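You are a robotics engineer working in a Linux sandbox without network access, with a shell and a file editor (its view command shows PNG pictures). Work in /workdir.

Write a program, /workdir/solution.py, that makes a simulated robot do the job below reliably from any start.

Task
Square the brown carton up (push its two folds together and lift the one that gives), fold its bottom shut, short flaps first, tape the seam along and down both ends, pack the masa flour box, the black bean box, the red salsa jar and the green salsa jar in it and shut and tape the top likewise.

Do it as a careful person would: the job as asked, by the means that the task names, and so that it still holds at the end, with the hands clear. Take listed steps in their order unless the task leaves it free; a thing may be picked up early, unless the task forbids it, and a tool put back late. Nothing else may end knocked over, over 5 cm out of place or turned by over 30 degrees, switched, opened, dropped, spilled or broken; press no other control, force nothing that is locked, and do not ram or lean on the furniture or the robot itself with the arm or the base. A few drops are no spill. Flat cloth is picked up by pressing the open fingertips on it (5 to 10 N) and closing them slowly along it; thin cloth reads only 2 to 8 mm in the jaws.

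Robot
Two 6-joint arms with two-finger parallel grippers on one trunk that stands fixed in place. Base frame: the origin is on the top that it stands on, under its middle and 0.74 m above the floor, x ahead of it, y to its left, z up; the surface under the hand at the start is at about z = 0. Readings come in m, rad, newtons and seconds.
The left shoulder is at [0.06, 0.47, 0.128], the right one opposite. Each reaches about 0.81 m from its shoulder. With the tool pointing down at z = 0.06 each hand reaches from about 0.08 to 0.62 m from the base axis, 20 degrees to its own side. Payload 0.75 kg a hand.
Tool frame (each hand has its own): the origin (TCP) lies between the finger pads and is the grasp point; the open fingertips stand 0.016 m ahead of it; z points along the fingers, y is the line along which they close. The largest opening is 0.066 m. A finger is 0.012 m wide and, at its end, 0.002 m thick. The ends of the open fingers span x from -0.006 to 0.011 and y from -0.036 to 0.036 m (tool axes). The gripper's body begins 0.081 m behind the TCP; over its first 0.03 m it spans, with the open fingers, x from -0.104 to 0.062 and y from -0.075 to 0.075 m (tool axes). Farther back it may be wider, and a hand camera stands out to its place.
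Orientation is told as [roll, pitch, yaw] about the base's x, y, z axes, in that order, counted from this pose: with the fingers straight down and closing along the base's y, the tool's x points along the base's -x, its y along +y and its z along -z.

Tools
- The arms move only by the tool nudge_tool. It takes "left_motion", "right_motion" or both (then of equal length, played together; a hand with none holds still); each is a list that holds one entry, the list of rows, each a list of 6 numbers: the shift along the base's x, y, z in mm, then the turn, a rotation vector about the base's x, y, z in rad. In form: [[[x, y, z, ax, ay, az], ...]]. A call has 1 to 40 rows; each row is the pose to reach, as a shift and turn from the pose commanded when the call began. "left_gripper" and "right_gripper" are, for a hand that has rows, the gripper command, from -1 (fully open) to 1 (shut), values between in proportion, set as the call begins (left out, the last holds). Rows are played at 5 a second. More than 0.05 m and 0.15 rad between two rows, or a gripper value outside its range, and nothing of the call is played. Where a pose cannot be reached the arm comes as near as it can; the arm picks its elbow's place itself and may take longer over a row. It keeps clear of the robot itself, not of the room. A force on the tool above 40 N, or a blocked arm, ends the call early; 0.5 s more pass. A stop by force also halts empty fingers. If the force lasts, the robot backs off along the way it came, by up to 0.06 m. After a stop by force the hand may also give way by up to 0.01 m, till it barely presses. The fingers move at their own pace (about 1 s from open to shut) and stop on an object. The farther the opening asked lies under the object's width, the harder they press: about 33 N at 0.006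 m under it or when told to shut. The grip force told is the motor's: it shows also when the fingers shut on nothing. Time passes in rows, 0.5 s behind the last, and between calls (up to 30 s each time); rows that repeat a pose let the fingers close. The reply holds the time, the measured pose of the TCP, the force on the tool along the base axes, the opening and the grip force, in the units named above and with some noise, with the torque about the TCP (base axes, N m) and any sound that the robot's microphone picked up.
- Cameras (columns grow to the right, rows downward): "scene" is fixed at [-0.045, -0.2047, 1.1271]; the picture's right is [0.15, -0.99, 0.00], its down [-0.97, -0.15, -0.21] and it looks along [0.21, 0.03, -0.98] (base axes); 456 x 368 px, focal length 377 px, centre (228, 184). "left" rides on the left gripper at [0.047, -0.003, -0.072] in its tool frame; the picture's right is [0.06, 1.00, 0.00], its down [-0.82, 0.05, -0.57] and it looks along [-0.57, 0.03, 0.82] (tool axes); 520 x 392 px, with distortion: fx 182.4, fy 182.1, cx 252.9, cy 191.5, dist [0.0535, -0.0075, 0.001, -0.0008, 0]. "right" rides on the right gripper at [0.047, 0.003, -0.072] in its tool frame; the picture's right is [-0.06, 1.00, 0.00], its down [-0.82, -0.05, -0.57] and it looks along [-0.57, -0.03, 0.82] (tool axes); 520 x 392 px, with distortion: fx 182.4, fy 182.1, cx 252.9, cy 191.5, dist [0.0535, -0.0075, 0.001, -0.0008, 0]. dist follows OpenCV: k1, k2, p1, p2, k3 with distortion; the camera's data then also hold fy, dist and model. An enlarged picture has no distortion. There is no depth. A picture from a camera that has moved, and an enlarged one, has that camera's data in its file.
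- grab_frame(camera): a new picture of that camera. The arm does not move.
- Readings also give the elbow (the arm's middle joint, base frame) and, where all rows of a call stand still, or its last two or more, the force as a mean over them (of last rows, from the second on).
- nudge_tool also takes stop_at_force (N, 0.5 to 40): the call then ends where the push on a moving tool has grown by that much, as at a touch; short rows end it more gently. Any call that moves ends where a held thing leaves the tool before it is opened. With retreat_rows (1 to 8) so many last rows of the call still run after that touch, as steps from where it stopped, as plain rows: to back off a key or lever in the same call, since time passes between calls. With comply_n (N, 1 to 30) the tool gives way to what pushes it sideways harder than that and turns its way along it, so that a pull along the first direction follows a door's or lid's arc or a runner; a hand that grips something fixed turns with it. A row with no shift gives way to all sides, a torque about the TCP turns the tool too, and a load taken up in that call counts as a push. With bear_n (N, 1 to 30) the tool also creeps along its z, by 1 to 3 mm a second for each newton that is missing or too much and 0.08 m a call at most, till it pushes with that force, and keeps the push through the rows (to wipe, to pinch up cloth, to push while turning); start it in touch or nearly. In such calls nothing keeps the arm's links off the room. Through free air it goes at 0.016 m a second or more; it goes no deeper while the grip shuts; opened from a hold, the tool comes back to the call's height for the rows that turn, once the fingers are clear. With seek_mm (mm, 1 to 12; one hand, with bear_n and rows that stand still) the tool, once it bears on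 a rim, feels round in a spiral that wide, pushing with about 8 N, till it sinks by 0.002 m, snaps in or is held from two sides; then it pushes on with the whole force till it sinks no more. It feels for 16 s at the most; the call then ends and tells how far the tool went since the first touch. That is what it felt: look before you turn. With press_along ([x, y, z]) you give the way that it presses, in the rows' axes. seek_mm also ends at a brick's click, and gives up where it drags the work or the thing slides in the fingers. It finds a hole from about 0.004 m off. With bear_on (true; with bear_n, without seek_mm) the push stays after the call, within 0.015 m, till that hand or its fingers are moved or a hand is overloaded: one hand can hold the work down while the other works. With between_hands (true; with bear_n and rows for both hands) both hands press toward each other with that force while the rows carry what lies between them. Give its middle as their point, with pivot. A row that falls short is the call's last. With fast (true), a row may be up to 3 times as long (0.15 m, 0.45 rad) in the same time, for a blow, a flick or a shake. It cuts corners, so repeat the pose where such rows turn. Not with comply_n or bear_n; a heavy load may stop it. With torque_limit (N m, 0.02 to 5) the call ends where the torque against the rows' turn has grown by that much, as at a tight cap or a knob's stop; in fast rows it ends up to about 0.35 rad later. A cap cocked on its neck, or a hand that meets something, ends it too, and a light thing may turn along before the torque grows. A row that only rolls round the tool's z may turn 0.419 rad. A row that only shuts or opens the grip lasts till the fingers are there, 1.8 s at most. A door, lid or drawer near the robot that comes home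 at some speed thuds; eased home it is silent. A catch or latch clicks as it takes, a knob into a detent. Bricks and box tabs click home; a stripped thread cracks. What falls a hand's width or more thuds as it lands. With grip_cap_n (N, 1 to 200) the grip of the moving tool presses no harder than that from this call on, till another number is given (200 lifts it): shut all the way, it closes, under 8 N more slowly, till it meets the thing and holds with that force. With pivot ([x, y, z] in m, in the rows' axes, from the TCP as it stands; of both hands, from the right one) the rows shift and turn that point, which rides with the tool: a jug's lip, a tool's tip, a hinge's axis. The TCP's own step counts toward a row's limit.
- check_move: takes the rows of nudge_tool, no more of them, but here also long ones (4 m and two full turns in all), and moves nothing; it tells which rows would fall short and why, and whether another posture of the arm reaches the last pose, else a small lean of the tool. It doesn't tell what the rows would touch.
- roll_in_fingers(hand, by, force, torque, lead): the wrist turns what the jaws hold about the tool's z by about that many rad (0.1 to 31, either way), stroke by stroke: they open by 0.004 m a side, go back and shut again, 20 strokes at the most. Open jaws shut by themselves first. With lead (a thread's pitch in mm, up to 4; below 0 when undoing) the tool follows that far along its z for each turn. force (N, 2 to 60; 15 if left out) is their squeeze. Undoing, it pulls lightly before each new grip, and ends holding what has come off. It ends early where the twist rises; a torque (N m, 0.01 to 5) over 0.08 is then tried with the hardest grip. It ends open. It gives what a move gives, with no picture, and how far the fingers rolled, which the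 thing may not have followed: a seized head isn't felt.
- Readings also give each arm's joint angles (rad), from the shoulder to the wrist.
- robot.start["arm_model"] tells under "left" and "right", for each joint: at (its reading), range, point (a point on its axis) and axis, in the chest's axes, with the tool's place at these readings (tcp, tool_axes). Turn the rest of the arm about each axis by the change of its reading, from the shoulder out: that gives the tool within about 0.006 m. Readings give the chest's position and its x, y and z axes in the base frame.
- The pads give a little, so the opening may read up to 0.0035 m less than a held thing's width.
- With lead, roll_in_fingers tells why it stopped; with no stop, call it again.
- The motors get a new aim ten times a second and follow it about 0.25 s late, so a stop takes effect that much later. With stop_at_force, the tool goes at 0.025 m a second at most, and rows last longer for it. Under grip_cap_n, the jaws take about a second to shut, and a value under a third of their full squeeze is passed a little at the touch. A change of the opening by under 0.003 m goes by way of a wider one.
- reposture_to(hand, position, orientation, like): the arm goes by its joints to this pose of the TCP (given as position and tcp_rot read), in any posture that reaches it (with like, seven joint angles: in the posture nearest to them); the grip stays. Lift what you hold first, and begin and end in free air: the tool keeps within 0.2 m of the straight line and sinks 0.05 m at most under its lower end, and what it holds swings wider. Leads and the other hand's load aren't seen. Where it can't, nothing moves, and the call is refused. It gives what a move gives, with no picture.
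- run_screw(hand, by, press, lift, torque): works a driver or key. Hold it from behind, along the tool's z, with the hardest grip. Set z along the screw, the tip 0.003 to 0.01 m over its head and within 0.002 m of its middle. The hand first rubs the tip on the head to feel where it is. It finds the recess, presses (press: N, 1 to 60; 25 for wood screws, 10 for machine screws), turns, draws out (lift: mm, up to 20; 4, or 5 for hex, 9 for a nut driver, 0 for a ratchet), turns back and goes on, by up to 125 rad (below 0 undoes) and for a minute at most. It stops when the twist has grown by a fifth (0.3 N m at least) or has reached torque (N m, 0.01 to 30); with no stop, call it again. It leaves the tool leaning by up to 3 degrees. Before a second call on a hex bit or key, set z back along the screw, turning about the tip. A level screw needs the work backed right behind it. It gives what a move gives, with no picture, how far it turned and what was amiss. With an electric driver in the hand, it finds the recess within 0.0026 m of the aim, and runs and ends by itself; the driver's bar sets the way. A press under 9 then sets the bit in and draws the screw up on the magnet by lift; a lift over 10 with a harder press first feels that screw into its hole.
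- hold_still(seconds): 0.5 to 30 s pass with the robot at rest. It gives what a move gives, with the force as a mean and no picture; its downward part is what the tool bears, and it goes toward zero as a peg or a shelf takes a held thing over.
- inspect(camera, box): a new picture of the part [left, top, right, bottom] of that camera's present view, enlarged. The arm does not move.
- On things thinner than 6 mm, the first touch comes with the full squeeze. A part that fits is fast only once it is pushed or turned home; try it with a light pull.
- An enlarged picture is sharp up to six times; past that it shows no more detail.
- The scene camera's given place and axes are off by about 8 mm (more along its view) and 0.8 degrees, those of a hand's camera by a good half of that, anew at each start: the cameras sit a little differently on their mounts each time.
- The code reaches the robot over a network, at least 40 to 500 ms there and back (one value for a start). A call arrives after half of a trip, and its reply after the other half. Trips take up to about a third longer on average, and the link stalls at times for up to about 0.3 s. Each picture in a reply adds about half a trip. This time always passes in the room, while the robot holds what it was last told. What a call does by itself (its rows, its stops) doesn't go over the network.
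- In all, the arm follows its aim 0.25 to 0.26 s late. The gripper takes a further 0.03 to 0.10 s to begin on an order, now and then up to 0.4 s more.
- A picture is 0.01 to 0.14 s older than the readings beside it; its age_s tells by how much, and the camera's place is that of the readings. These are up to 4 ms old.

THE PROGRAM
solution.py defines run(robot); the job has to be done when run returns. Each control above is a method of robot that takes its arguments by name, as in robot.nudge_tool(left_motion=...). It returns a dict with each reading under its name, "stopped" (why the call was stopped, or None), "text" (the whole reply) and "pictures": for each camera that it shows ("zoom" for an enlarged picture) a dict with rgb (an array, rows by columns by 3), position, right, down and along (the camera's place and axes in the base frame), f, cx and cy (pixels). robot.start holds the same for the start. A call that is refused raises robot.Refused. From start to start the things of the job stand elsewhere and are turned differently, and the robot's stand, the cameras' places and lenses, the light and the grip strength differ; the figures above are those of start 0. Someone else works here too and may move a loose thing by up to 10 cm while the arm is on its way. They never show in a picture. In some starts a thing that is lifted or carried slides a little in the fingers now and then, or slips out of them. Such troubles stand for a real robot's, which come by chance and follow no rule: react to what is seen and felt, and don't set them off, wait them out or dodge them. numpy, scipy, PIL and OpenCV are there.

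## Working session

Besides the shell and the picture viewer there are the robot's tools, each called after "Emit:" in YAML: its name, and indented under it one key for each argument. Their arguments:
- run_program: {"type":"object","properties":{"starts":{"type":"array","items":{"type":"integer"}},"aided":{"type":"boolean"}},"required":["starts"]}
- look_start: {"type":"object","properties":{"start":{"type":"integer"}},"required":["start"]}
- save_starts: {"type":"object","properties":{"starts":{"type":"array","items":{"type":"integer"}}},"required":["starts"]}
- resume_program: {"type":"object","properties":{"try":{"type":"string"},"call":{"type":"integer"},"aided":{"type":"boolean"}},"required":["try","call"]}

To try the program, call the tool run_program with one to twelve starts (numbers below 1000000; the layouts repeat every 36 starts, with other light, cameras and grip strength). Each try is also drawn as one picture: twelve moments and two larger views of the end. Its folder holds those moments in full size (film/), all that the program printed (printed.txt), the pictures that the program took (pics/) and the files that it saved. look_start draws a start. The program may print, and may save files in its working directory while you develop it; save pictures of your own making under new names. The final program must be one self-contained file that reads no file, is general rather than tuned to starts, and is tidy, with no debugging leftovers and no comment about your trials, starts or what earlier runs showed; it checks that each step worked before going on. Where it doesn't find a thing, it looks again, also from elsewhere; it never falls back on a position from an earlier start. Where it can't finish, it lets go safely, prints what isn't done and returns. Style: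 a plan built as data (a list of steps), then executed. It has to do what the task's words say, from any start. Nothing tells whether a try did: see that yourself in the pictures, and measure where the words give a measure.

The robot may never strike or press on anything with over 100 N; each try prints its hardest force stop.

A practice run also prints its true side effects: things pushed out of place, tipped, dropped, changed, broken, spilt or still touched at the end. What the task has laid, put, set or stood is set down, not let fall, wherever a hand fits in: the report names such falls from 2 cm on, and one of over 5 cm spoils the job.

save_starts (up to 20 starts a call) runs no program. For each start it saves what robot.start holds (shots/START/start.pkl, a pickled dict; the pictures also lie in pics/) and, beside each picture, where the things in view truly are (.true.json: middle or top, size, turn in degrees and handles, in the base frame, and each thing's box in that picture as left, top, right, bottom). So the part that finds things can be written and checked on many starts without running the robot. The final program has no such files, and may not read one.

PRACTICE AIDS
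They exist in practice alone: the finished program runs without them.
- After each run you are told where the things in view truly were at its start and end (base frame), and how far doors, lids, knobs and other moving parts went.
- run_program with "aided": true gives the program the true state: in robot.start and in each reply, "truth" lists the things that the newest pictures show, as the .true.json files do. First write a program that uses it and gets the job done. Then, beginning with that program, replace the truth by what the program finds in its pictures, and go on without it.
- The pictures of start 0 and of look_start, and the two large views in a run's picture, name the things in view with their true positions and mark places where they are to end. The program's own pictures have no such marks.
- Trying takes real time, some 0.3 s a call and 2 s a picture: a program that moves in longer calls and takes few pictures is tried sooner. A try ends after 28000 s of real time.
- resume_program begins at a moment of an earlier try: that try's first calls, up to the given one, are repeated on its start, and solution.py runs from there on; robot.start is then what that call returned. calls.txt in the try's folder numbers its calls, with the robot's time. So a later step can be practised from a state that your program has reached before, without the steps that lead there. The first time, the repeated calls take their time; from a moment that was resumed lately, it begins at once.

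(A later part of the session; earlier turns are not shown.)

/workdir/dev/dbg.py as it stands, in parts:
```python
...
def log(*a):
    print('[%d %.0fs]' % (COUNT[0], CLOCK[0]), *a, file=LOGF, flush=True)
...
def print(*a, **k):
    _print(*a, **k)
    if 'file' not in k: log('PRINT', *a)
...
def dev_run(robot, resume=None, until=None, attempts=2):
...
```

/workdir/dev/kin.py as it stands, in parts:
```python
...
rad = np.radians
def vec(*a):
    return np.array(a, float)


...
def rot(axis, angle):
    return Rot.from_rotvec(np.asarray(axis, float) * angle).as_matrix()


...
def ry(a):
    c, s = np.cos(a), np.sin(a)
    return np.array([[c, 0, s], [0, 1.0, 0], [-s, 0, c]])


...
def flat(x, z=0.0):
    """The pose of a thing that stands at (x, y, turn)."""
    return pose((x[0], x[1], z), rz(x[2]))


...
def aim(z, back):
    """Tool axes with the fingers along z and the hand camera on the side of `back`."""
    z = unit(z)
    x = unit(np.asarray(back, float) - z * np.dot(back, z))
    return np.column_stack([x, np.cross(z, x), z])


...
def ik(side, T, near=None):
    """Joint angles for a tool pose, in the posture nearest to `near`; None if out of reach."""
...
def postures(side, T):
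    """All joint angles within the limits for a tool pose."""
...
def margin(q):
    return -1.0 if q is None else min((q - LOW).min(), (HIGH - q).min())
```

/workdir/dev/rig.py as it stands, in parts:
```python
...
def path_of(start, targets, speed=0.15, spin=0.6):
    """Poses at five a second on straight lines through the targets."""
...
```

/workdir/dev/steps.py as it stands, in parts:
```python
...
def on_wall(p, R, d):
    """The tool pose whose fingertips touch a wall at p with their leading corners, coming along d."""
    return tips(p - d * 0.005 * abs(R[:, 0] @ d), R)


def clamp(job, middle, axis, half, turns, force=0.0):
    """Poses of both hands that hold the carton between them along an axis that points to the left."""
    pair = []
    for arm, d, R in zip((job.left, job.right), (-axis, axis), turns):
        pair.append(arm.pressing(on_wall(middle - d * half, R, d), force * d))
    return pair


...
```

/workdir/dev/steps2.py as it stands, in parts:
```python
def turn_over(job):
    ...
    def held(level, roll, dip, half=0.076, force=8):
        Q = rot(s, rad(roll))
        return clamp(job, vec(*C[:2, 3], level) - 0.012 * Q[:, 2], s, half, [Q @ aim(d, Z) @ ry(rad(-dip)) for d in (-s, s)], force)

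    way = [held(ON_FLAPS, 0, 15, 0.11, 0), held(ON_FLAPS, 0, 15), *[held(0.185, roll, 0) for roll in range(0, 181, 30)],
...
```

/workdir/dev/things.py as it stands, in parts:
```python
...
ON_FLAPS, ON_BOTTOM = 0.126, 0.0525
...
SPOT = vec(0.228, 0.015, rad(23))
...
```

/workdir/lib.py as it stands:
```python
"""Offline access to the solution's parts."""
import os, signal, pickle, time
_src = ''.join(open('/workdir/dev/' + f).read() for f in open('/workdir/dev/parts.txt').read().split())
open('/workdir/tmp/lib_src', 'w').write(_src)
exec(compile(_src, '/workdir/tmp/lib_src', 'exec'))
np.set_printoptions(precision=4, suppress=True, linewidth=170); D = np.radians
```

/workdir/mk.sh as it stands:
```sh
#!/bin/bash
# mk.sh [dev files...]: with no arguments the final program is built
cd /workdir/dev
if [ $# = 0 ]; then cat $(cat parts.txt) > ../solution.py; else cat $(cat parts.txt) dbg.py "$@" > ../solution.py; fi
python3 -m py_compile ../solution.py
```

```bash
cd /workdir && grep -ln "tilt" dev/old/e2*.py; grep -n "for .*tilt\|for .*yaw\|, 90, " dev/old/e2[4-8].py | cut -c1-220; python3 - <<'E'
from lib import *
for spot in (vec(0.24,0,D(16)), SPOT):
  C=flat(spot); s=C[:3,1]
  for side,d in (('left',-s),('right',s)):
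    for sign in (1,-1):
        def held(level, roll, dip, half=0.076):
            Q = rot(s, rad(sign*roll))
            return on_wall(vec(*C[:2,3],level)-0.012*Q[:,2]-d*half, Q@aim(d,Z)@ry(rad(-dip)), d)
        way=[held(ON_FLAPS,0,15,0.11),held(ON_FLAPS,0,15),*[held(0.185,r,0) for r in range(0,181,30)],held(0.085,180,-15),held(ON_BOTTOM,180,-15),held(ON_BOTTOM,180,-15,0.1)]
        for q in postures(side,way[0]):
            qs=[]
            for T in path_of(way[0],way[1:]):
                q=ik(side,T,q); qs.append(q)
            qs=np.array(qs); print(np.round(spot,2),side,sign,'margin %.2f jump %.2f'%(min(margin(q) for q in qs),abs(np.diff(qs,axis=0)).max()),qs[0].round(2),qs[-1].round(2))
E
```

```text
dev/old/e22.py
dev/old/e23.py
dev/old/e24.py
dev/old/e25.py
dev/old/e24.py:13:        rig.move(R, *[g(*p) for p in w], speed=speed, spin=0.4); G = inv(C) @ R.T @ inv(H); print(COUNT[0], '   roller', G[:3, 3], 'tilt %.1f' % np.degrees(G[2, 2]), R.force, R.gap)
dev/old/e25.py:8:    for tilt, sign, F in ((-3, 1, 6), (-3, -1, 6), (0, 1, 6), (0, -1, 6), (6, 1, 6), (6, -1, 6), (0, 1, 2)):
dev/old/e25.py:11:            go((x, y + dy, z + 0.007, 0, 0, 90, tilt), (x, y + dy, z + 0.004, 0, 0, 90, tilt), (x, y + dy, z, 0, F, 90, tilt), say=False)
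dev/old/e27.py:11:        go((x, 0, z + 0.01, 0, 0, 90, -2), (x, 0, z, 0, F, 90, -2)); rig.look('left', cube(at(C, vec(x, 0, 0.06)), 0.03))
dev/old/e27.py:14:            go((x, 0, z, 0, F, 90, t))
[0.24 0.   0.28] left 1 margin 0.03 jump 0.11 [-1.07 -0.01  2.65  0.29 -0.82  3.  ] [-1.07  0.18  2.68  0.25 -1.04 -0.07]
[0.24 0.   0.28] left 1 margin -0.25 jump 0.11 [-1.07 -0.01  2.65 -2.85  0.82 -0.14] [-1.07  0.18  2.68 -2.89  1.04 -3.21]
[0.24 0.   0.28] left -1 margin -3.16 jump 0.11 [-1.07 -0.01  2.65  0.29 -0.82  3.  ] [-1.07  0.18  2.68  0.25 -1.04  6.21]
[0.24 0.   0.28] left -1 margin -0.02 jump 0.11 [-1.07 -0.01  2.65 -2.85  0.82 -0.14] [-1.07  0.18  2.68 -2.89  1.04  3.07]
[0.24 0.   0.28] right 1 margin 0.48 jump 0.11 [ 0.59  0.26  2.22 -1.49 -1.17 -2.45] [ 0.58  0.38  2.24 -1.45 -1.2   0.54]
[0.24 0.   0.28] right 1 margin -0.84 jump 0.11 [0.59 0.26 2.22 1.65 1.17 0.69] [0.58 0.38 2.24 1.7  1.2  3.68]
[0.24 0.   0.28] right -1 margin -2.69 jump 0.11 [ 0.59  0.26  2.22 -1.49 -1.17 -2.45] [ 0.58  0.38  2.24 -1.45 -1.2  -5.75]
[0.24 0.   0.28] right -1 margin 0.45 jump 0.11 [0.59 0.26 2.22 1.65 1.17 0.69] [ 0.58  0.38  2.24  1.7   1.2  -2.61]
[0.23 0.02 0.4 ] left 1 margin -3.19 jump 0.11 [-1.3  -0.07  2.72 -0.17 -0.82 -3.06] [-1.3   0.15  2.75 -0.15 -1.07 -6.25]
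[0.23 0.02 0.4 ] left 1 margin -0.05 jump 0.11 [-1.3  -0.07  2.72  2.97  0.82  0.08] [-1.3   0.15  2.75  3.    1.07 -3.11]
[0.23 0.02 0.4 ] left -1 margin -0.02 jump 0.11 [-1.3  -0.07  2.72 -0.17 -0.82 -3.06] [-1.3   0.15  2.75 -0.15 -1.07  0.04]
[0.23 0.02 0.4 ] left -1 margin -0.18 jump 0.11 [-1.3  -0.07  2.72  2.97  0.82  0.08] [-1.3   0.15  2.75  3.    1.07  3.18]
[0.23 0.02 0.4 ] right 1 margin -0.90 jump 0.11 [0.62 0.33 2.09 1.56 1.23 0.75] [0.6  0.45 2.1  1.59 1.24 3.76]
[0.23 0.02 0.4 ] right 1 margin 0.43 jump 0.11 [ 0.62  0.33  2.09 -1.59 -1.23 -2.39] [ 0.6   0.45  2.1  -1.55 -1.24  0.62]
[0.23 0.02 0.4 ] right -1 margin 0.53 jump 0.11 [0.62 0.33 2.09 1.56 1.23 0.75] [ 0.6   0.45  2.1   1.59  1.24 -2.52]
[0.23 0.02 0.4 ] right -1 margin -2.61 jump 0.11 [ 0.62  0.33  2.09 -1.59 -1.23 -2.39] [ 0.6   0.45  2.1  -1.55 -1.24 -5.67]
```

```bash
cd /workdir && python3 - <<'E'
p='/workdir/dev/steps2.py'; s=open(p).read()
s=s.replace("""        Q = rot(s, rad(roll))
        return clamp(job, vec(*C[:2, 3], level) - 0.012 * Q[:, 2], s, half, [Q @ aim(d, Z) @ ry(rad(-dip)) for d in (-s, s)], force)
""","""        turns = [rot(s, rad(roll + lead)) @ aim(d, Z) @ ry(rad(-dip)) for d, lead in ((-s, 25), (s, 0))]
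        return clamp(job, vec(*C[:2, 3], level) - 0.012 * rot(s, rad(roll))[:, 2], s, half, turns, force)
""")
open(p,'w').write(s)
E
time ./dry.py 0 9 17
```

```text
0 calls 317 time 839 6:fold_short_flaps/move:l:arm=-3 6:fold_short_flaps/move:r:arm=-3 6:fold_long_flaps/move:r:arm=-8 6:fold_long_flaps/move:l:arm=-6 6:press_seam/move:l:arm=-1 8:put_gun_back/move:r:table=-4 15:travel_both/trav:r:pole=2 15:fold_short_flaps/move:l:arm=-3 15:fold_short_flaps/move:r:pole=3 15:fold_short_flaps/move:r:arm=-3 15:fold_long_flaps/move:r:arm=-8 15:fold_long_flaps/move:l:arm=-6 15:press_seam/move:l:arm=-1 17:put_gun_back/move:r:table=-4
9 calls 325 time 864 9:turn_over/move:r:handle=4
17 calls 323 time 851 4:stand_up/move:r:handle=-1
[0, 60, 71, 171, 246, 276, 321, 382, 470, 482, 520, 580, 608, 637, 662, 689, 744, 832, 845]
real	0m22.602s
user	0m25.249s
sys	0m0.056s
```

```bash
cd /workdir && cat > dev/go.py <<'E'


def run(robot):
    dev_run(robot)
E
./mk.sh go.py; cat > lg.sh <<'E'
#!/bin/bash
# lg.sh run-glob [grep pattern] : log of a dev run
for d in $(ls -d /workdir/runs/$1*); do echo "== $d"; grep -E "${2:-SEE|STAGE|PRINT|!!|~~}" $d/log.txt | cut -c1-${3:-200}; done
E
chmod +x lg.sh
```

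```text
(no output)
```

Emit:
run_program:
  starts: [0,9]
  aided: true

```text
start 0: the program ran to its end; ended at 492 s after 225 calls; force stops 0; side effects: none; picture: runs/060_start0/film.png
truly, at the start (base frame, m): masa flour box middle [0.235, 0.176, 0.038], turned 149.0 degrees; brown carton inside top [0.012, -0.191, 0.079], turned -89.0 degrees; black bean box middle [0.312, -0.132, 0.033], turned 86.0 degrees; red salsa jar middle [0.41, 0.084, 0.036], turned 130.0 degrees; green salsa jar middle [0.223, -0.033, 0.036], turned 179.0 degrees; red tape gun middle [0.328, -0.435, 0.029], turned -87.0 degrees; brown carton back top flap middle [0.147, -0.339, 0.011], turned to 0.0 degrees (shut 90.0, open 0.0); brown carton back wall middle [0.058, -0.34, 0.011], turned to 178.0 degrees (shut 90.0, open 0.0); brown carton front top flap middle [0.145, -0.189, 0.002], turned to 0.0 degrees (shut 90.0, open 0.0); brown carton left top flap middle [0.141, -0.159, 0.008], turned to 0.0 degrees (shut 90.0, open 0.0); brown carton back bottom flap middle [-0.031, -0.341, 0.011], turned to 0.0 degrees (shut 90.0, open 0.0); carton leaflet middle [0.603, -0.216, 0.133], turned -76.0 degrees; brown carton left wall middle [0.056, -0.16, 0.008], turned to 2.0 degrees (shut 90.0, open 0.0)
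truly, at the end (base frame, m): brown carton middle [0.201, 0.071, 0.127], turned -155.0 degrees; masa flour box middle [0.399, 0.643, 0.038], turned -153.0 degrees; brown carton inside top [0.234, 0.001, 0.171], turned -155.0 degrees; black bean box middle [0.42, 0.352, 0.033], turned 163.0 degrees; red salsa jar middle [0.431, 0.549, 0.036], turned -177.0 degrees; green salsa jar middle [0.442, 0.449, 0.036], turned -112.0 degrees; red tape gun middle [0.328, -0.435, 0.029], turned -87.0 degrees; brown carton front bottom flap middle [0.212, 0.049, 0.207], turned to 39.5 degrees (shut 90.0, open 0.0); brown carton left bottom flap middle [0.297, 0.03, 0.175], turned to 87.5 degrees (shut 90.0, open 0.0); brown carton back wall middle [0.268, -0.068, 0.126], turned to 89.5 degrees (shut 90.0, open 0.0); brown carton back bottom flap middle [0.255, -0.041, 0.201], turned to 51.1 degrees (shut 90.0, open 0.0); brown carton left top flap middle [0.331, 0.047, 0.041], turned to 0.0 degrees (shut 90.0, open 0.0); brown carton right bottom flap middle [0.172, -0.027, 0.175], turned to 86.6 degrees (shut 90.0, open 0.0); brown carton right wall middle [0.138, -0.044, 0.126], turned to 90.5 degrees (shut 90.0, open 0.0); brown carton back top flap middle [0.266, -0.064, 0.038], turned to 5.8 degrees (shut 90.0, open 0.0); brown carton right top flap middle [0.138, -0.043, 0.041], turned to 0.1 degrees (shut 90.0, open 0.0)
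truly, parts that move: brown carton back top flap turns from 90 (shut) to 0 (open) degrees: 0 at the start, 0 to 17.9 on the way, 5.8 at the end; brown carton back wall turns from 90 (shut) to 0 (open) degrees: 178 at the start, 45 to 178 on the way, 89.5 at the end; brown carton front top flap turns from 90 (shut) to 0 (open) degrees: 0 at the start, -0.2 to 2.6 on the way, 1.6 at the end; brown carton left top flap turns from 90 (shut) to 0 (open) degrees: 0 at the start, 0 to 0 on the way, 0 at the end; brown carton back bottom flap turns from 90 (shut) to 0 (open) degrees: 0 at the start, -0.1 to 90.8 on the way, 51.1 at the end; brown carton left wall turns from 90 (shut) to 0 (open) degrees: 2 at the start, 2 to 135 on the way, 90.5 at the end; brown carton front bottom flap turns from 90 (shut) to 0 (open) degrees: 0 at the start, -2.7 to 79.5 on the way, 39.5 at the end; brown carton left bottom flap turns from 90 (shut) to 0 (open) degrees: 0 at the start, 0 to 105.7 on the way, 87.5 at the end
Could not shut the bottom: the left arm cannot reach [ 0.177 -0.015  0.195].
Could not shut the bottom: a move ended early (out of reach).
Not done: shut the bottom 225

start 9: the program ran to its end; ended at 333 s after 184 calls; force stops 0; side effects: none; picture: runs/060_start9/film.png
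truly, at the start (base frame, m): brown carton middle [0.085, -0.29, 0.002], turned -105.0 degrees; masa flour box middle [0.312, -0.094, 0.038], turned 106.0 degrees; brown carton inside top [0.042, -0.279, 0.079], turned -105.0 degrees; black bean box middle [0.226, -0.063, 0.033], turned 106.0 degrees; red salsa jar middle [0.272, 0.205, 0.036], turned -78.0 degrees; green salsa jar middle [0.127, 0.03, 0.036], turned -82.0 degrees; red tape gun middle [0.293, -0.318, 0.029], turned -87.0 degrees; brown carton back top flap middle [0.133, -0.458, 0.011], turned to 0.0 degrees (shut 90.0, open 0.0); carton leaflet middle [0.525, -0.193, 0.133], turned -99.0 degrees; brown carton front top flap middle [0.171, -0.313, 0.002], turned to 0.0 degrees (shut 90.0, open 0.0); brown carton left top flap middle [0.175, -0.283, 0.008], turned to 0.0 degrees (shut 90.0, open 0.0); brown carton back wall middle [0.047, -0.435, 0.011], turned to 178.0 degrees (shut 90.0, open 0.0)
truly, at the end (base frame, m): brown carton middle [0.085, -0.29, 0.002], turned -105.0 degrees; masa flour box middle [0.445, 0.448, 0.038], turned 176.0 degrees; brown carton inside top [0.042, -0.279, 0.079], turned -105.0 degrees; black bean box middle [0.423, 0.353, 0.033], turned 162.0 degrees; red salsa jar middle [0.405, 0.643, 0.036], turned 5.0 degrees; green salsa jar middle [0.437, 0.548, 0.036], turned 10.0 degrees; red tape gun middle [0.293, -0.318, 0.029], turned -87.0 degrees; brown carton back top flap middle [0.133, -0.458, 0.011], turned to 0.0 degrees (shut 90.0, open 0.0); brown carton front top flap middle [0.171, -0.313, 0.002], turned to 0.0 degrees (shut 90.0, open 0.0); brown carton left top flap middle [0.175, -0.283, 0.008], turned to 0.0 degrees (shut 90.0, open 0.0); brown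 carton back wall middle [0.047, -0.435, 0.011], turned to 178.0 degrees (shut 90.0, open 0.0); brown carton left wall middle [0.093, -0.261, 0.008], turned to 2.0 degrees (shut 90.0, open 0.0); brown carton back bottom flap middle [-0.039, -0.412, 0.011], turned to 0.0 degrees (shut 90.0, open 0.0); brown carton front bottom flap middle [-0.001, -0.267, 0.002], turned to 0.0 degrees (shut 90.0, open 0.0); brown carton left bottom flap middle [0.01, -0.239, 0.008], turned to 0.0 degrees (shut 90.0, open 0.0); carton leaflet middle [0.525, -0.193, 0.133], turned -99.0 degrees
truly, parts that move: brown carton back top flap turns from 90 (shut) to 0 (open) degrees: 0 at the start, 0 to 0 on the way, 0 at the end; brown carton front top flap turns from 90 (shut) to 0 (open) degrees: 0 at the start, 0 to 0 on the way, 0 at the end; brown carton left top flap turns from 90 (shut) to 0 (open) degrees: 0 at the start, 0 to 0 on the way, 0 at the end; brown carton back wall turns from 90 (shut) to 0 (open) degrees: 178 at the start, 178 to 178 on the way, 178 at the end; brown carton left wall turns from 90 (shut) to 0 (open) degrees: 2 at the start, 2 to 2 on the way, 2 at the end; brown carton back bottom flap turns from 90 (shut) to 0 (open) degrees: 0 at the start, 0 to 0 on the way, 0 at the end; brown carton front bottom flap turns from 90 (shut) to 0 (open) degrees: 0 at the start, 0 to 0 on the way, 0 at the end; brown carton left bottom flap turns from 90 (shut) to 0 (open) degrees: 0 at the start, 0 to 0 on the way, 0 at the end
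Could not square the carton up: the flat carton did not slide into place.
Could not square the carton up: the flat carton did not slide into place.
Not done: square the carton up 184
```

```bash
cd /workdir; ./lg.sh 060
```

```text
== /workdir/runs/060_start0
[0 0s] STAGE 0 calibrate the arms and cameras cpu 0
[40 75s] STAGE 1 find the things cpu 10
[49 96s] SEE find_goods True [0.93, 0.93, 0.98, 0.98, 0.98, 0.99] cpu 0.5 masa  [0.237, 0.174, -0.52] err [2.1, -1.8] 1.2; black [0.312, -0.133, 1.509] err [0.0, -0.8] 0.5; red s [0.412, 0.081, 0.075]
[49 96s] SEE find_gun True [0.91, 0.75] cpu 0.7 [0.279, -0.579, -1.521] err at grip [-0.1, -0.8, 0.0] -0.1
[49 96s] SEE find_blank True [0.98] cpu 0.6 [0.055, -0.272, 0.013] TRUE [0.057, -0.265, 0.01]
[49 96s] STAGE 2 clear the table cpu 12
[51 100s] SEE see_good True [0.98] cpu 0.1 masa  [0.236, 0.176, -0.557] err [0.9, 0.2] -0.9
[52 102s]    ~~ carry/pick/move left {'masa flour box': -30}
[53 104s]    ~~ carry/pick/grip left {'masa flour box': -30}
[56 112s]    ~~ clear_table/carry/move left {'table': -4}
[58 116s]    ~~ clear_table/carry/move left {'masa flour box': -14}
[60 118s] SEE see_good True [0.98] cpu 0.1 masa  [0.402, 0.641, 0.47] err [2.6, -2.0] -0.0
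[62 123s] SEE see_good True [0.99] cpu 0.1 red s [0.409, 0.084, 0.182] err [-0.9, 0.4] 0.0
[62 123s]    ~~ carry/pick/move left {'red salsa jar': 1}
[63 125s]    ~~ carry/pick/move left {'red salsa jar': -32}
[64 127s]    ~~ carry/pick/grip left {'red salsa jar': -32}
[69 138s]    ~~ clear_table/carry/move left {'red salsa jar': -19}
[71 139s] SEE see_good True [0.99] cpu 0.1 red s [0.431, 0.547, 1.077] err [-0.5, -2.1] 0.0
[73 145s] SEE see_good True [0.99] cpu 0.1 green [0.223, -0.03, -0.007] err [-0.1, 2.7] 0.0
[73 145s]    ~~ carry/pick/move left {'green salsa jar': 1}
[74 147s]    ~~ carry/pick/move left {'green salsa jar': -32}
[75 149s]    ~~ carry/pick/grip left {'green salsa jar': -32}
[80 160s]    ~~ clear_table/carry/move left {'green salsa jar': -19}
[82 162s] SEE see_good True [0.99] cpu 0.1 green [0.441, 0.448, 1.323] err [-1.2, -0.9] 0.0
[84 168s] SEE see_good True [0.94] cpu 0.1 black [0.312, -0.133, 1.485] err [-0.1, -0.5] -0.9
[86 171s]    ~~ carry/pick/move left {'black bean box': -28}
[87 172s]    ~~ carry/pick/grip left {'black bean box': -28}
[92 183s]    ~~ clear_table/carry/move left {'black bean box': -14}
[94 185s] SEE see_good True [0.93] cpu 0.1 black [0.422, 0.351, 2.838] err [1.5, -1.3] -0.4
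[94 185s] STAGE 3 square the carton up cpu 13
[95 185s] SEE find_blank True [0.97] cpu 0.2 [0.056, -0.267, 0.007] TRUE [0.057, -0.265, 0.01]
[99 192s] SEE find_blank True [0.92] cpu 0.3 [0.058, -0.249, -0.048] TRUE [0.057, -0.265, 0.01]
[104 207s] SEE find_blank True [0.98] cpu 0.2 [0.175, -0.102, -0.054] TRUE [0.174, -0.1, -0.06]
[107 212s] SEE find_blank True [0.97] cpu 0.4 [0.175, -0.109, -0.063] TRUE [0.174, -0.1, -0.06]
[116 231s] SEE find_blank True [0.97] cpu 0.6 [0.207, 0.019, 0.017] TRUE [0.204, 0.021, 0.02]
[120 238s] SEE find_blank True [0.98] cpu 0.4 [0.208, 0.014, 0.013] TRUE [0.204, 0.021, 0.02]
[129 256s] SEE find_blank True [0.97] cpu 0.6 [0.215, 0.061, -0.01] TRUE [0.213, 0.062, -0.01]
[131 266s]    ~~ dev_run/square_up/move_both left {'table': -15}
[132 267s]    ~~ dev_run/square_up/settle left {'table': -15}
[133 268s]    ~~ dev_run/square_up/settle left {'table': -15}
[134 270s]    ~~ dev_run/square_up/move_both left {'table': -29}
[134 270s]    ~~ dev_run/square_up/move_both right {'table': -9}
[135 271s]    ~~ dev_run/square_up/move_both left {'table': -25}
[135 271s]    ~~ dev_run/square_up/move_both right {'table': -5}
[136 273s]    ~~ dev_run/square_up/settle left {'table': -21}
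[139 277s]    ~~ dev_run/square_up/move_both left {'table': -21}
[144 285s] SEE find_tube True [0.95] cpu 0.6 [0.221 0.124 0.006 1.69 ] backW=81 leftW=99 rightW=99
[144 285s]    ~~ dev_run/square_up/move left {'table': -18}
[147 296s] STAGE 4 stand the carton on its top cpu 18
[152 303s] SEE find_tube True [0.98] cpu 0.6 [ 0.216  0.072 -0.001  1.376] backW=100 leftW=80 rightW=80
[161 333s] STAGE 5 crease the short bottom flaps cpu 19
[168 348s] SEE see_carton None [0.96] cpu 1.5 [226.6, 15.9] 80.2 flaps [-2, 2, 2, 2] TRUE [225.0, 16.5, 127.0, 80.3] backW=91 leftW=89 rightW=89
[179 383s] STAGE 6 shut the bottom cpu 21
[186 398s] SEE see_carton None [0.97] cpu 1.3 [231.7, 10.2] 24.5 flaps [46, 51, -1, 2] TRUE [230.5, 9.0, 127.0, 24.3] backW=89 leftB=49 leftW=91 rightB=50 rightW=91
[188 407s]    ~~ dev_run/fold_short_flaps/move_both left {'arm': -3}
[188 407s]    ~~ dev_run/fold_short_flaps/move_both right {'arm': -3}
[189 412s]    ~~ dev_run/fold_short_flaps/move right {'arm': -3}
[192 422s]    ~~ dev_run/fold_long_flaps/move right {'arm': -8}
[193 426s]    ~~ dev_run/fold_long_flaps/move left {'arm': -5}
[198 438s] PRINT Could not shut the bottom: the left arm cannot reach [ 0.177 -0.015  0.195].
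[211 461s] SEE see_carton None [0.97] cpu 1.3 [237.1, 1.2] 25.4 flaps [96, 92, 56, 42] TRUE [234.5, 1.5, 126.0, 25.2] backB=51 backT=6 backW=90 frontB=40 frontT=2 leftB=88 leftW=90 rightB=87 rightW=90
[212 469s]    ~~ spread/travel_both/travel left {'arm': -10}
[213 471s]     spread/travel_both/travel L [0.224, 0.033, 0.29] err [-4.1, 13.1, 9.4] F [-2.5, 8.9, -5.5] gap 65.4 !! ['left hand out of reach, approached as far as the arm can: row 5 (row 5: the arm 
[214 472s]    ~~ spread/travel_both/travel left {'arm': -10}
[215 474s]     spread/travel_both/travel L [0.224, 0.033, 0.29] err [-3.8, 13.3, 9.5] F [-1.2, 6.5, -4.0] gap 65.4 !! ['left hand out of reach, approached as far as the arm can: row 1 (row 1: the arm 
[216 475s]    ~~ spread/travel_both/travel left {'arm': -10}
[217 476s]     spread/travel_both/travel L [0.225, 0.033, 0.292] err [-3.5, 13.2, 10.6] F [-2.6, 9.1, -5.4] gap 65.4 !! ['left hand out of reach, approached as far as the arm can: row 1 (row 1: the ar
[217 476s] PRINT Could not shut the bottom: a move ended early (out of reach).
[225 492s] PRINT Not done: shut the bottom 225
== /workdir/runs/060_start9
[0 0s] STAGE 0 calibrate the arms and cameras cpu 0
[40 73s] STAGE 1 find the things cpu 10
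[49 93s] SEE find_goods True [0.85, 0.85, 0.98, 0.98, 0.95, 0.98] cpu 0.6 masa  [0.31, -0.095, 1.858] err [-2.2, -1.2] 0.5; black [0.223, -0.064, 1.855] err [-2.9, -1.5] 0.3; red s [0.268, 0.205, 0.06
[49 93s] SEE find_gun True [0.93, 0.79] cpu 0.6 [0.246, -0.463, -1.518] err at grip [1.7, 0.4, 0.0] 0.0
[49 93s] SEE find_blank True [0.99] cpu 0.6 [0.062, -0.367, -0.25] TRUE [0.066, -0.362, -0.252]
[49 93s] STAGE 2 clear the table cpu 12
[51 97s] SEE see_good True [0.99] cpu 0.1 red s [0.268, 0.206, 0.092] err [-3.6, 1.3] 0.0
[51 97s]    ~~ carry/pick/move left {'red salsa jar': 1}
[52 99s]    ~~ carry/pick/settle left {'red salsa jar': 1}
[53 100s]    ~~ carry/pick/settle left {'red salsa jar': 1}
[54 101s]    ~~ carry/pick/move left {'red salsa jar': -32}
[55 103s]    ~~ carry/pick/grip left {'red salsa jar': -32}
[60 115s]    ~~ clear_table/carry/move left {'red salsa jar': -19}
[62 116s] SEE see_good True [0.99] cpu 0.1 red s [0.402, 0.643, 1.441] err [-3.0, -0.5] 0.0
[64 122s] SEE see_good True [0.99] cpu 0.1 green [0.123, 0.031, 0.153] err [-3.8, 1.3] 0.0
[64 122s]    ~~ carry/pick/move left {'green salsa jar': 1}
[65 124s]    ~~ carry/pick/move left {'green salsa jar': -32}
[66 126s]    ~~ carry/pick/grip left {'green salsa jar': -32}
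[71 137s]    ~~ clear_table/carry/move left {'green salsa jar': -19}
[73 139s] SEE see_good True [0.99] cpu 0.1 green [0.433, 0.547, 1.878] err [-3.9, -1.2] 0.0
[75 144s] SEE see_good True [0.97] cpu 0.1 masa  [0.308, -0.094, 1.848] err [-3.9, 0.2] -0.1
[78 149s]    ~~ carry/pick/move left {'black bean box': 3, 'masa flour box': -30}
[79 150s]    ~~ carry/pick/grip left {'black bean box': 3, 'masa flour box': -30}
[82 159s]    ~~ clear_table/carry/move left {'table': -4}
[84 162s]    ~~ clear_table/carry/move left {'masa flour box': -14}
[86 164s] SEE see_good True [0.98] cpu 0.1 masa  [0.442, 0.447, 3.071] err [-3.0, -0.9] -0.1
[88 169s] SEE see_good True [1.0] cpu 0.1 black [0.222, -0.062, 1.836] err [-3.7, 0.7] -0.8
[89 170s]    ~~ carry/pick/move left {'black bean box': -28}
[90 172s]    ~~ carry/pick/grip left {'black bean box': -28}
[95 183s]    ~~ clear_table/carry/move left {'black bean box': -14}
[97 184s] SEE see_good True [0.96] cpu 0.1 black [0.42, 0.353, 2.836] err [-3.2, -0.1] 0.5
[97 184s] STAGE 3 square the carton up cpu 13
[98 184s] SEE find_blank True [0.95] cpu 0.2 [0.062, -0.366, -0.239] TRUE [0.066, -0.362, -0.252]
[102 192s] SEE find_blank True [0.92] cpu 0.5 [0.136, -0.332, 1.294] TRUE [0.066, -0.362, -0.252]
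[104 196s] SEE find_blank True [0.97] cpu 0.1 [0.063, -0.365, -0.244] TRUE [0.066, -0.362, -0.252]
[107 200s] SEE find_blank True [0.92] cpu 0.5 [0.136, -0.331, 1.31] TRUE [0.066, -0.362, -0.252]
[109 205s] SEE find_blank True [0.97] cpu 0.1 [0.063, -0.365, -0.241] TRUE [0.066, -0.362, -0.252]
[112 209s] SEE find_blank True [0.93] cpu 0.4 [0.136, -0.332, 1.31] TRUE [0.066, -0.362, -0.252]
[114 213s] SEE find_blank True [0.97] cpu 0.1 [0.063, -0.365, -0.24] TRUE [0.066, -0.362, -0.252]
[117 217s] SEE find_blank True [0.92] cpu 0.5 [0.136, -0.333, 1.296] TRUE [0.066, -0.362, -0.252]
[119 222s] SEE find_blank True [0.97] cpu 0.1 [0.063, -0.367, -0.239] TRUE [0.066, -0.362, -0.252]
[122 226s] SEE find_blank True [0.93] cpu 0.5 [0.136, -0.331, 1.308] TRUE [0.066, -0.362, -0.252]
[124 230s] SEE find_blank True [0.97] cpu 0.1 [0.063, -0.365, -0.24] TRUE [0.066, -0.362, -0.252]
[127 235s] SEE find_blank True [0.92] cpu 0.5 [0.136, -0.333, 1.289] TRUE [0.066, -0.362, -0.252]
[129 239s] SEE find_blank True [0.97] cpu 0.1 [0.063, -0.367, -0.239] TRUE [0.066, -0.362, -0.252]
[132 243s] SEE find_blank True [0.92] cpu 0.5 [0.136, -0.333, 1.302] TRUE [0.066, -0.362, -0.252]
[133 248s] PRINT Could not square the carton up: the flat carton did not slide into place.
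[142 260s] SEE find_blank True [0.97] cpu 0.2 [0.063, -0.365, -0.243] TRUE [0.066, -0.362, -0.252]
[145 264s] SEE find_blank True [0.92] cpu 0.5 [0.136, -0.332, 1.299] TRUE [0.066, -0.362, -0.252]
[147 269s] SEE find_blank True [0.97] cpu 0.1 [0.063, -0.365, -0.241] TRUE [0.066, -0.362, -0.252]
[150 273s] SEE find_blank True [0.92] cpu 0.5 [0.136, -0.332, 1.297] TRUE [0.066, -0.362, -0.252]
[152 277s] SEE find_blank True [0.97] cpu 0.1 [0.063, -0.365, -0.242] TRUE [0.066, -0.362, -0.252]
[155 282s] SEE find_blank True [0.92] cpu 0.4 [0.136, -0.331, 1.308] TRUE [0.066, -0.362, -0.252]
[157 286s] SEE find_blank True [0.97] cpu 0.2 [0.063, -0.365, -0.242] TRUE [0.066, -0.362, -0.252]
[160 290s] SEE find_blank True [0.92] cpu 0.5 [0.136, -0.332, 1.309] TRUE [0.066, -0.362, -0.252]
[162 295s] SEE find_blank True [0.97] cpu 0.1 [0.063, -0.365, -0.236] TRUE [0.066, -0.362, -0.252]
[165 299s] SEE find_blank True [0.92] cpu 0.4 [0.136, -0.331, 1.312] TRUE [0.066, -0.362, -0.252]
[167 303s] SEE find_blank True [0.97] cpu 0.2 [0.063, -0.365, -0.241] TRUE [0.066, -0.362, -0.252]
[170 308s] SEE find_blank True [0.93] cpu 0.5 [0.136, -0.332, 1.309] TRUE [0.066, -0.362, -0.252]
[172 312s] SEE find_blank True [0.97] cpu 0.2 [0.063, -0.365, -0.241] TRUE [0.066, -0.362, -0.252]
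[175 316s] SEE find_blank True [0.92] cpu 0.7 [0.136, -0.332, 1.308] TRUE [0.066, -0.362, -0.252]
[176 321s] PRINT Could not square the carton up: the flat carton did not slide into place.
[184 333s] PRINT Not done: square the carton up 184
```

```bash
cd /workdir && grep -E "^\[213" runs/060_start0/log.txt | cut -c1-500; grep -E "^\[(13[0-9]|14[0-7]|15[3-9]|16[01]|18[7-9]|19[0-9]) " runs/060_start0/log.txt | grep -v '~~' | cut -c1-210
```

```text
[213 471s]     spread/travel_both/travel L [0.224, 0.033, 0.29] err [-4.1, 13.1, 9.4] F [-2.5, 8.9, -5.5] gap 65.4 !! ['left hand out of reach, approached as far as the arm can: row 5 (row 5: the arm would meet the other arm; short by 0.015 m and 0.035 rad)']
[130 262s]     square_up/travel_both/travel R [0.216, -0.113, 0.071] err [-0.0, -0.5, -0.7] F [-2.0, 1.4, 3.1] gap 65.9
[131 266s]     square_up/travel_both/travel L [0.22, 0.264, 0.057] err [-0.2, 0.8, 0.2] F [0.1, -0.8, 2.9] gap 12.2
[132 267s]     dev_run/square_up/move_both L [0.22, 0.265, 0.025] err [-0.7, 1.4, 0.3] F [0.7, -1.6, 3.5] gap 12.2 R [0.218, -0.113, 0.04] err [1.2, -0.5, 0.0] F [0.3, 2.4, 4.0] gap 65.9
[133 268s]     dev_run/square_up/settle L [0.219, 0.264, 0.024] err [-1.0, 0.7, -1.2] F [3.5, 0.0, 0.2] gap 12.2
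[134 270s]     dev_run/square_up/settle L [0.218, 0.262, 0.025] err [-1.8, -0.9, 0.3] F [1.3, -1.7, 2.7] gap 12.2
[135 271s]     dev_run/square_up/move_both L [0.221, 0.264, 0.016] err [0.2, 0.2, 5.4] F [-7.9, 14.4, 27.9] gap 11.3 R [0.219, -0.113, 0.031] err [2.2, -0.6, 5.6] F [-2.8, -8.3, 21.7] gap 65.9
[136 273s]     dev_run/square_up/move_both L [0.222, 0.257, 0.021] err [1.5, -1.3, 1.9] F [-4.0, 3.3, 3.3] gap 12.4 R [0.218, -0.108, 0.039] err [1.0, -0.3, -0.5] F [-2.4, -6.8, 0.2] gap 65.9
[137 274s]     dev_run/square_up/settle L [0.22, 0.258, 0.019] err [-0.1, -0.2, 0.1] F [-4.1, 2.1, 0.4] gap 12.4 R [0.216, -0.109, 0.038] err [-0.7, -1.6, -1.9] F [0.7, -0.3, 1.0] gap 65.9
[138 276s]     dev_run/square_up/settle R [0.217, -0.106, 0.042] err [0.8, 2.0, 2.6] F [-0.7, -0.1, -3.6] gap 65.9
[139 277s]     dev_run/square_up/settle R [0.215, -0.107, 0.04] err [-1.0, 0.7, 0.5] F [2.2, 0.6, 1.7] gap 65.9
[140 278s]     dev_run/square_up/move_both L [0.22, 0.246, 0.018] err [0.3, 2.1, -0.7] F [-3.4, 8.8, 4.7] gap 13.1 R [0.217, -0.096, 0.038] err [0.1, -3.5, -1.5] F [-2.1, -12.5, 0.6] gap 65.9
[141 285s]     dev_run/square_up/move R [0.226, 0.059, 0.184] err [7.6, 1.4, 36.6] F [-4.0, -19.9, 20.2] gap 65.8
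[144 285s] SEE find_tube True [0.95] cpu 0.6 [0.221 0.124 0.006 1.69 ] backW=81 leftW=99 rightW=99
[145 290s]     dev_run/square_up/move L [0.222, 0.363, 0.035] err [0.9, -1.6, 1.1] F [-0.8, -1.4, -3.5] gap 12.4
[146 292s]     dev_run/square_up/move R [0.222, 0.113, 0.142] err [3.2, 2.5, 20.7] F [-2.7, -12.1, 10.1] gap 65.8
[147 296s]     dev_run/square_up/move R [0.216, -0.07, 0.182] err [-1.0, -0.1, 2.1] F [3.5, 7.7, 0.6] gap 66.1
[147 296s] STAGE 4 stand the carton on its top cpu 18
[153 310s]     stand_up/travel_both/travel R [0.244, -0.26, 0.141] err [-0.6, -1.0, 0.6] F [-3.5, -3.2, -1.7] gap 66.1
[154 312s]     travel_both/travel/anchor R [0.266, -0.19, 0.149] err [-0.2, 0.4, -0.1] F [-4.9, -3.6, -0.3] gap 66.1
[155 314s]     stand_up/travel_both/travel R [0.216, -0.104, 0.136] err [-0.5, 0.3, -0.1] F [-4.5, -3.5, 2.7] gap 66.1
[156 321s]     stand_up/travel_both/travel L [0.216, 0.221, 0.136] err [-0.4, 1.2, 0.2] F [2.1, 1.5, 3.3] gap 65.5
[157 322s]     dev_run/stand_up/move_both L [0.216, 0.205, 0.116] err [-0.0, 0.7, 0.8] F [-2.7, 2.2, 3.5] gap 65.5 R [0.215, -0.091, 0.116] err [-1.2, -1.3, 0.2] F [-2.5, -3.5, 3.0] gap 66.1
[158 323s]     dev_run/stand_up/settle R [0.217, -0.088, 0.116] err [0.8, 1.0, 0.8] F [-2.3, -4.9, 3.4] gap 66.1
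[159 325s]     dev_run/stand_up/move_both L [0.216, 0.182, 0.116] err [2.7, 4.1, -0.2] F [-5.4, 17.7, 3.4] gap 65.3 R [0.216, -0.066, 0.117] err [4.7, -4.1, -0.0] F [-5.7, -21.1, 6.5] gap 66.1
[160 330s]     dev_run/stand_up/move_both L [0.288, 0.131, 0.171] err [8.5, 6.8, -0.7] F [-2.5, 8.4, 0.8] gap 65.9 R [0.246, -0.112, 0.171] err [3.7, -2.5, -1.1] F [-1.3, -4.3, 3.5] gap 66.1
[161 333s]     dev_run/stand_up/move_both L [0.294, 0.169, 0.126] err [-0.3, 0.8, 0.5] F [3.8, -3.8, -5.2] gap 65.8 R [0.237, -0.15, 0.127] err [-0.6, 0.8, 1.2] F [2.7, 3.0, -6.4] gap 66.1
[161 333s] STAGE 5 crease the short bottom flaps cpu 19
[187 404s]     fold_short_flaps/travel_both/travel R [0.123, -0.078, 0.28] err [0.6, -0.2, -0.3] F [-0.1, -9.3, -5.1] gap 65.9
[188 407s]     fold_short_flaps/travel_both/travel L [0.281, 0.04, 0.282] err [0.9, 0.2, -0.2] F [-6.7, 12.6, -8.6] gap 65.6
[189 412s]     dev_run/fold_short_flaps/move_both L [0.229, 0.027, 0.181] err [1.8, 1.3, 5.3] F [4.6, -10.1, 4.8] gap 65.7 R [0.152, -0.064, 0.183] err [0.4, 0.5, 4.2] F [-0.9, 1.7, 7.0] gap 66.2
[190 414s]     dev_run/fold_short_flaps/move R [0.129, -0.077, 0.265] err [1.6, -2.1, 0.3] F [0.8, -0.9, -4.0] gap 66.2
[191 415s]     dev_run/fold_short_flaps/move L [0.229, 0.027, 0.173] err [2.1, 1.0, 9.1] F [4.7, -8.8, 8.5] gap 65.6
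[192 422s]     dev_run/fold_long_flaps/travel R [0.29, -0.118, 0.232] err [-0.0, -0.0, -1.1] F [4.0, 3.3, -1.2] gap 66.2
[193 426s]     dev_run/fold_long_flaps/move R [0.249, -0.03, 0.191] err [0.1, 4.3, 21.5] F [2.7, 5.3, 10.9] gap 66.2
[194 428s]     dev_run/fold_long_flaps/move L [0.216, 0.054, 0.291] err [2.0, 0.7, 1.9] F [1.7, 0.6, -4.2] gap 65.4
[195 431s]     dev_run/fold_long_flaps/travel L [0.179, 0.128, 0.302] err [0.5, 0.8, 0.5] F [3.2, -5.4, 4.3] gap 65.4
[196 432s]     dev_run/fold_long_flaps/move L [0.177, 0.127, 0.242] err [-1.2, -0.4, 0.6] F [1.5, -4.7, 2.6] gap 65.4
[197 436s]     dev_run/fold_long_flaps/move L [0.224, 0.028, 0.2] err [2.0, -4.0, 15.7] F [0.0, -2.0, 12.6] gap 65.3
[198 438s]     dev_run/fold_long_flaps/move L [0.209, 0.061, 0.286] err [0.2, 0.8, 2.1] F [-0.1, -1.0, -3.8] gap 65.4
[198 438s] PRINT Could not shut the bottom: the left arm cannot reach [ 0.177 -0.015  0.195].
[199 439s]     dev_run/back_off/anchor L [0.209, 0.061, 0.287] err [-0.1, -0.4, 1.5] F [0.4, -3.5, -0.3] gap 65.4
```

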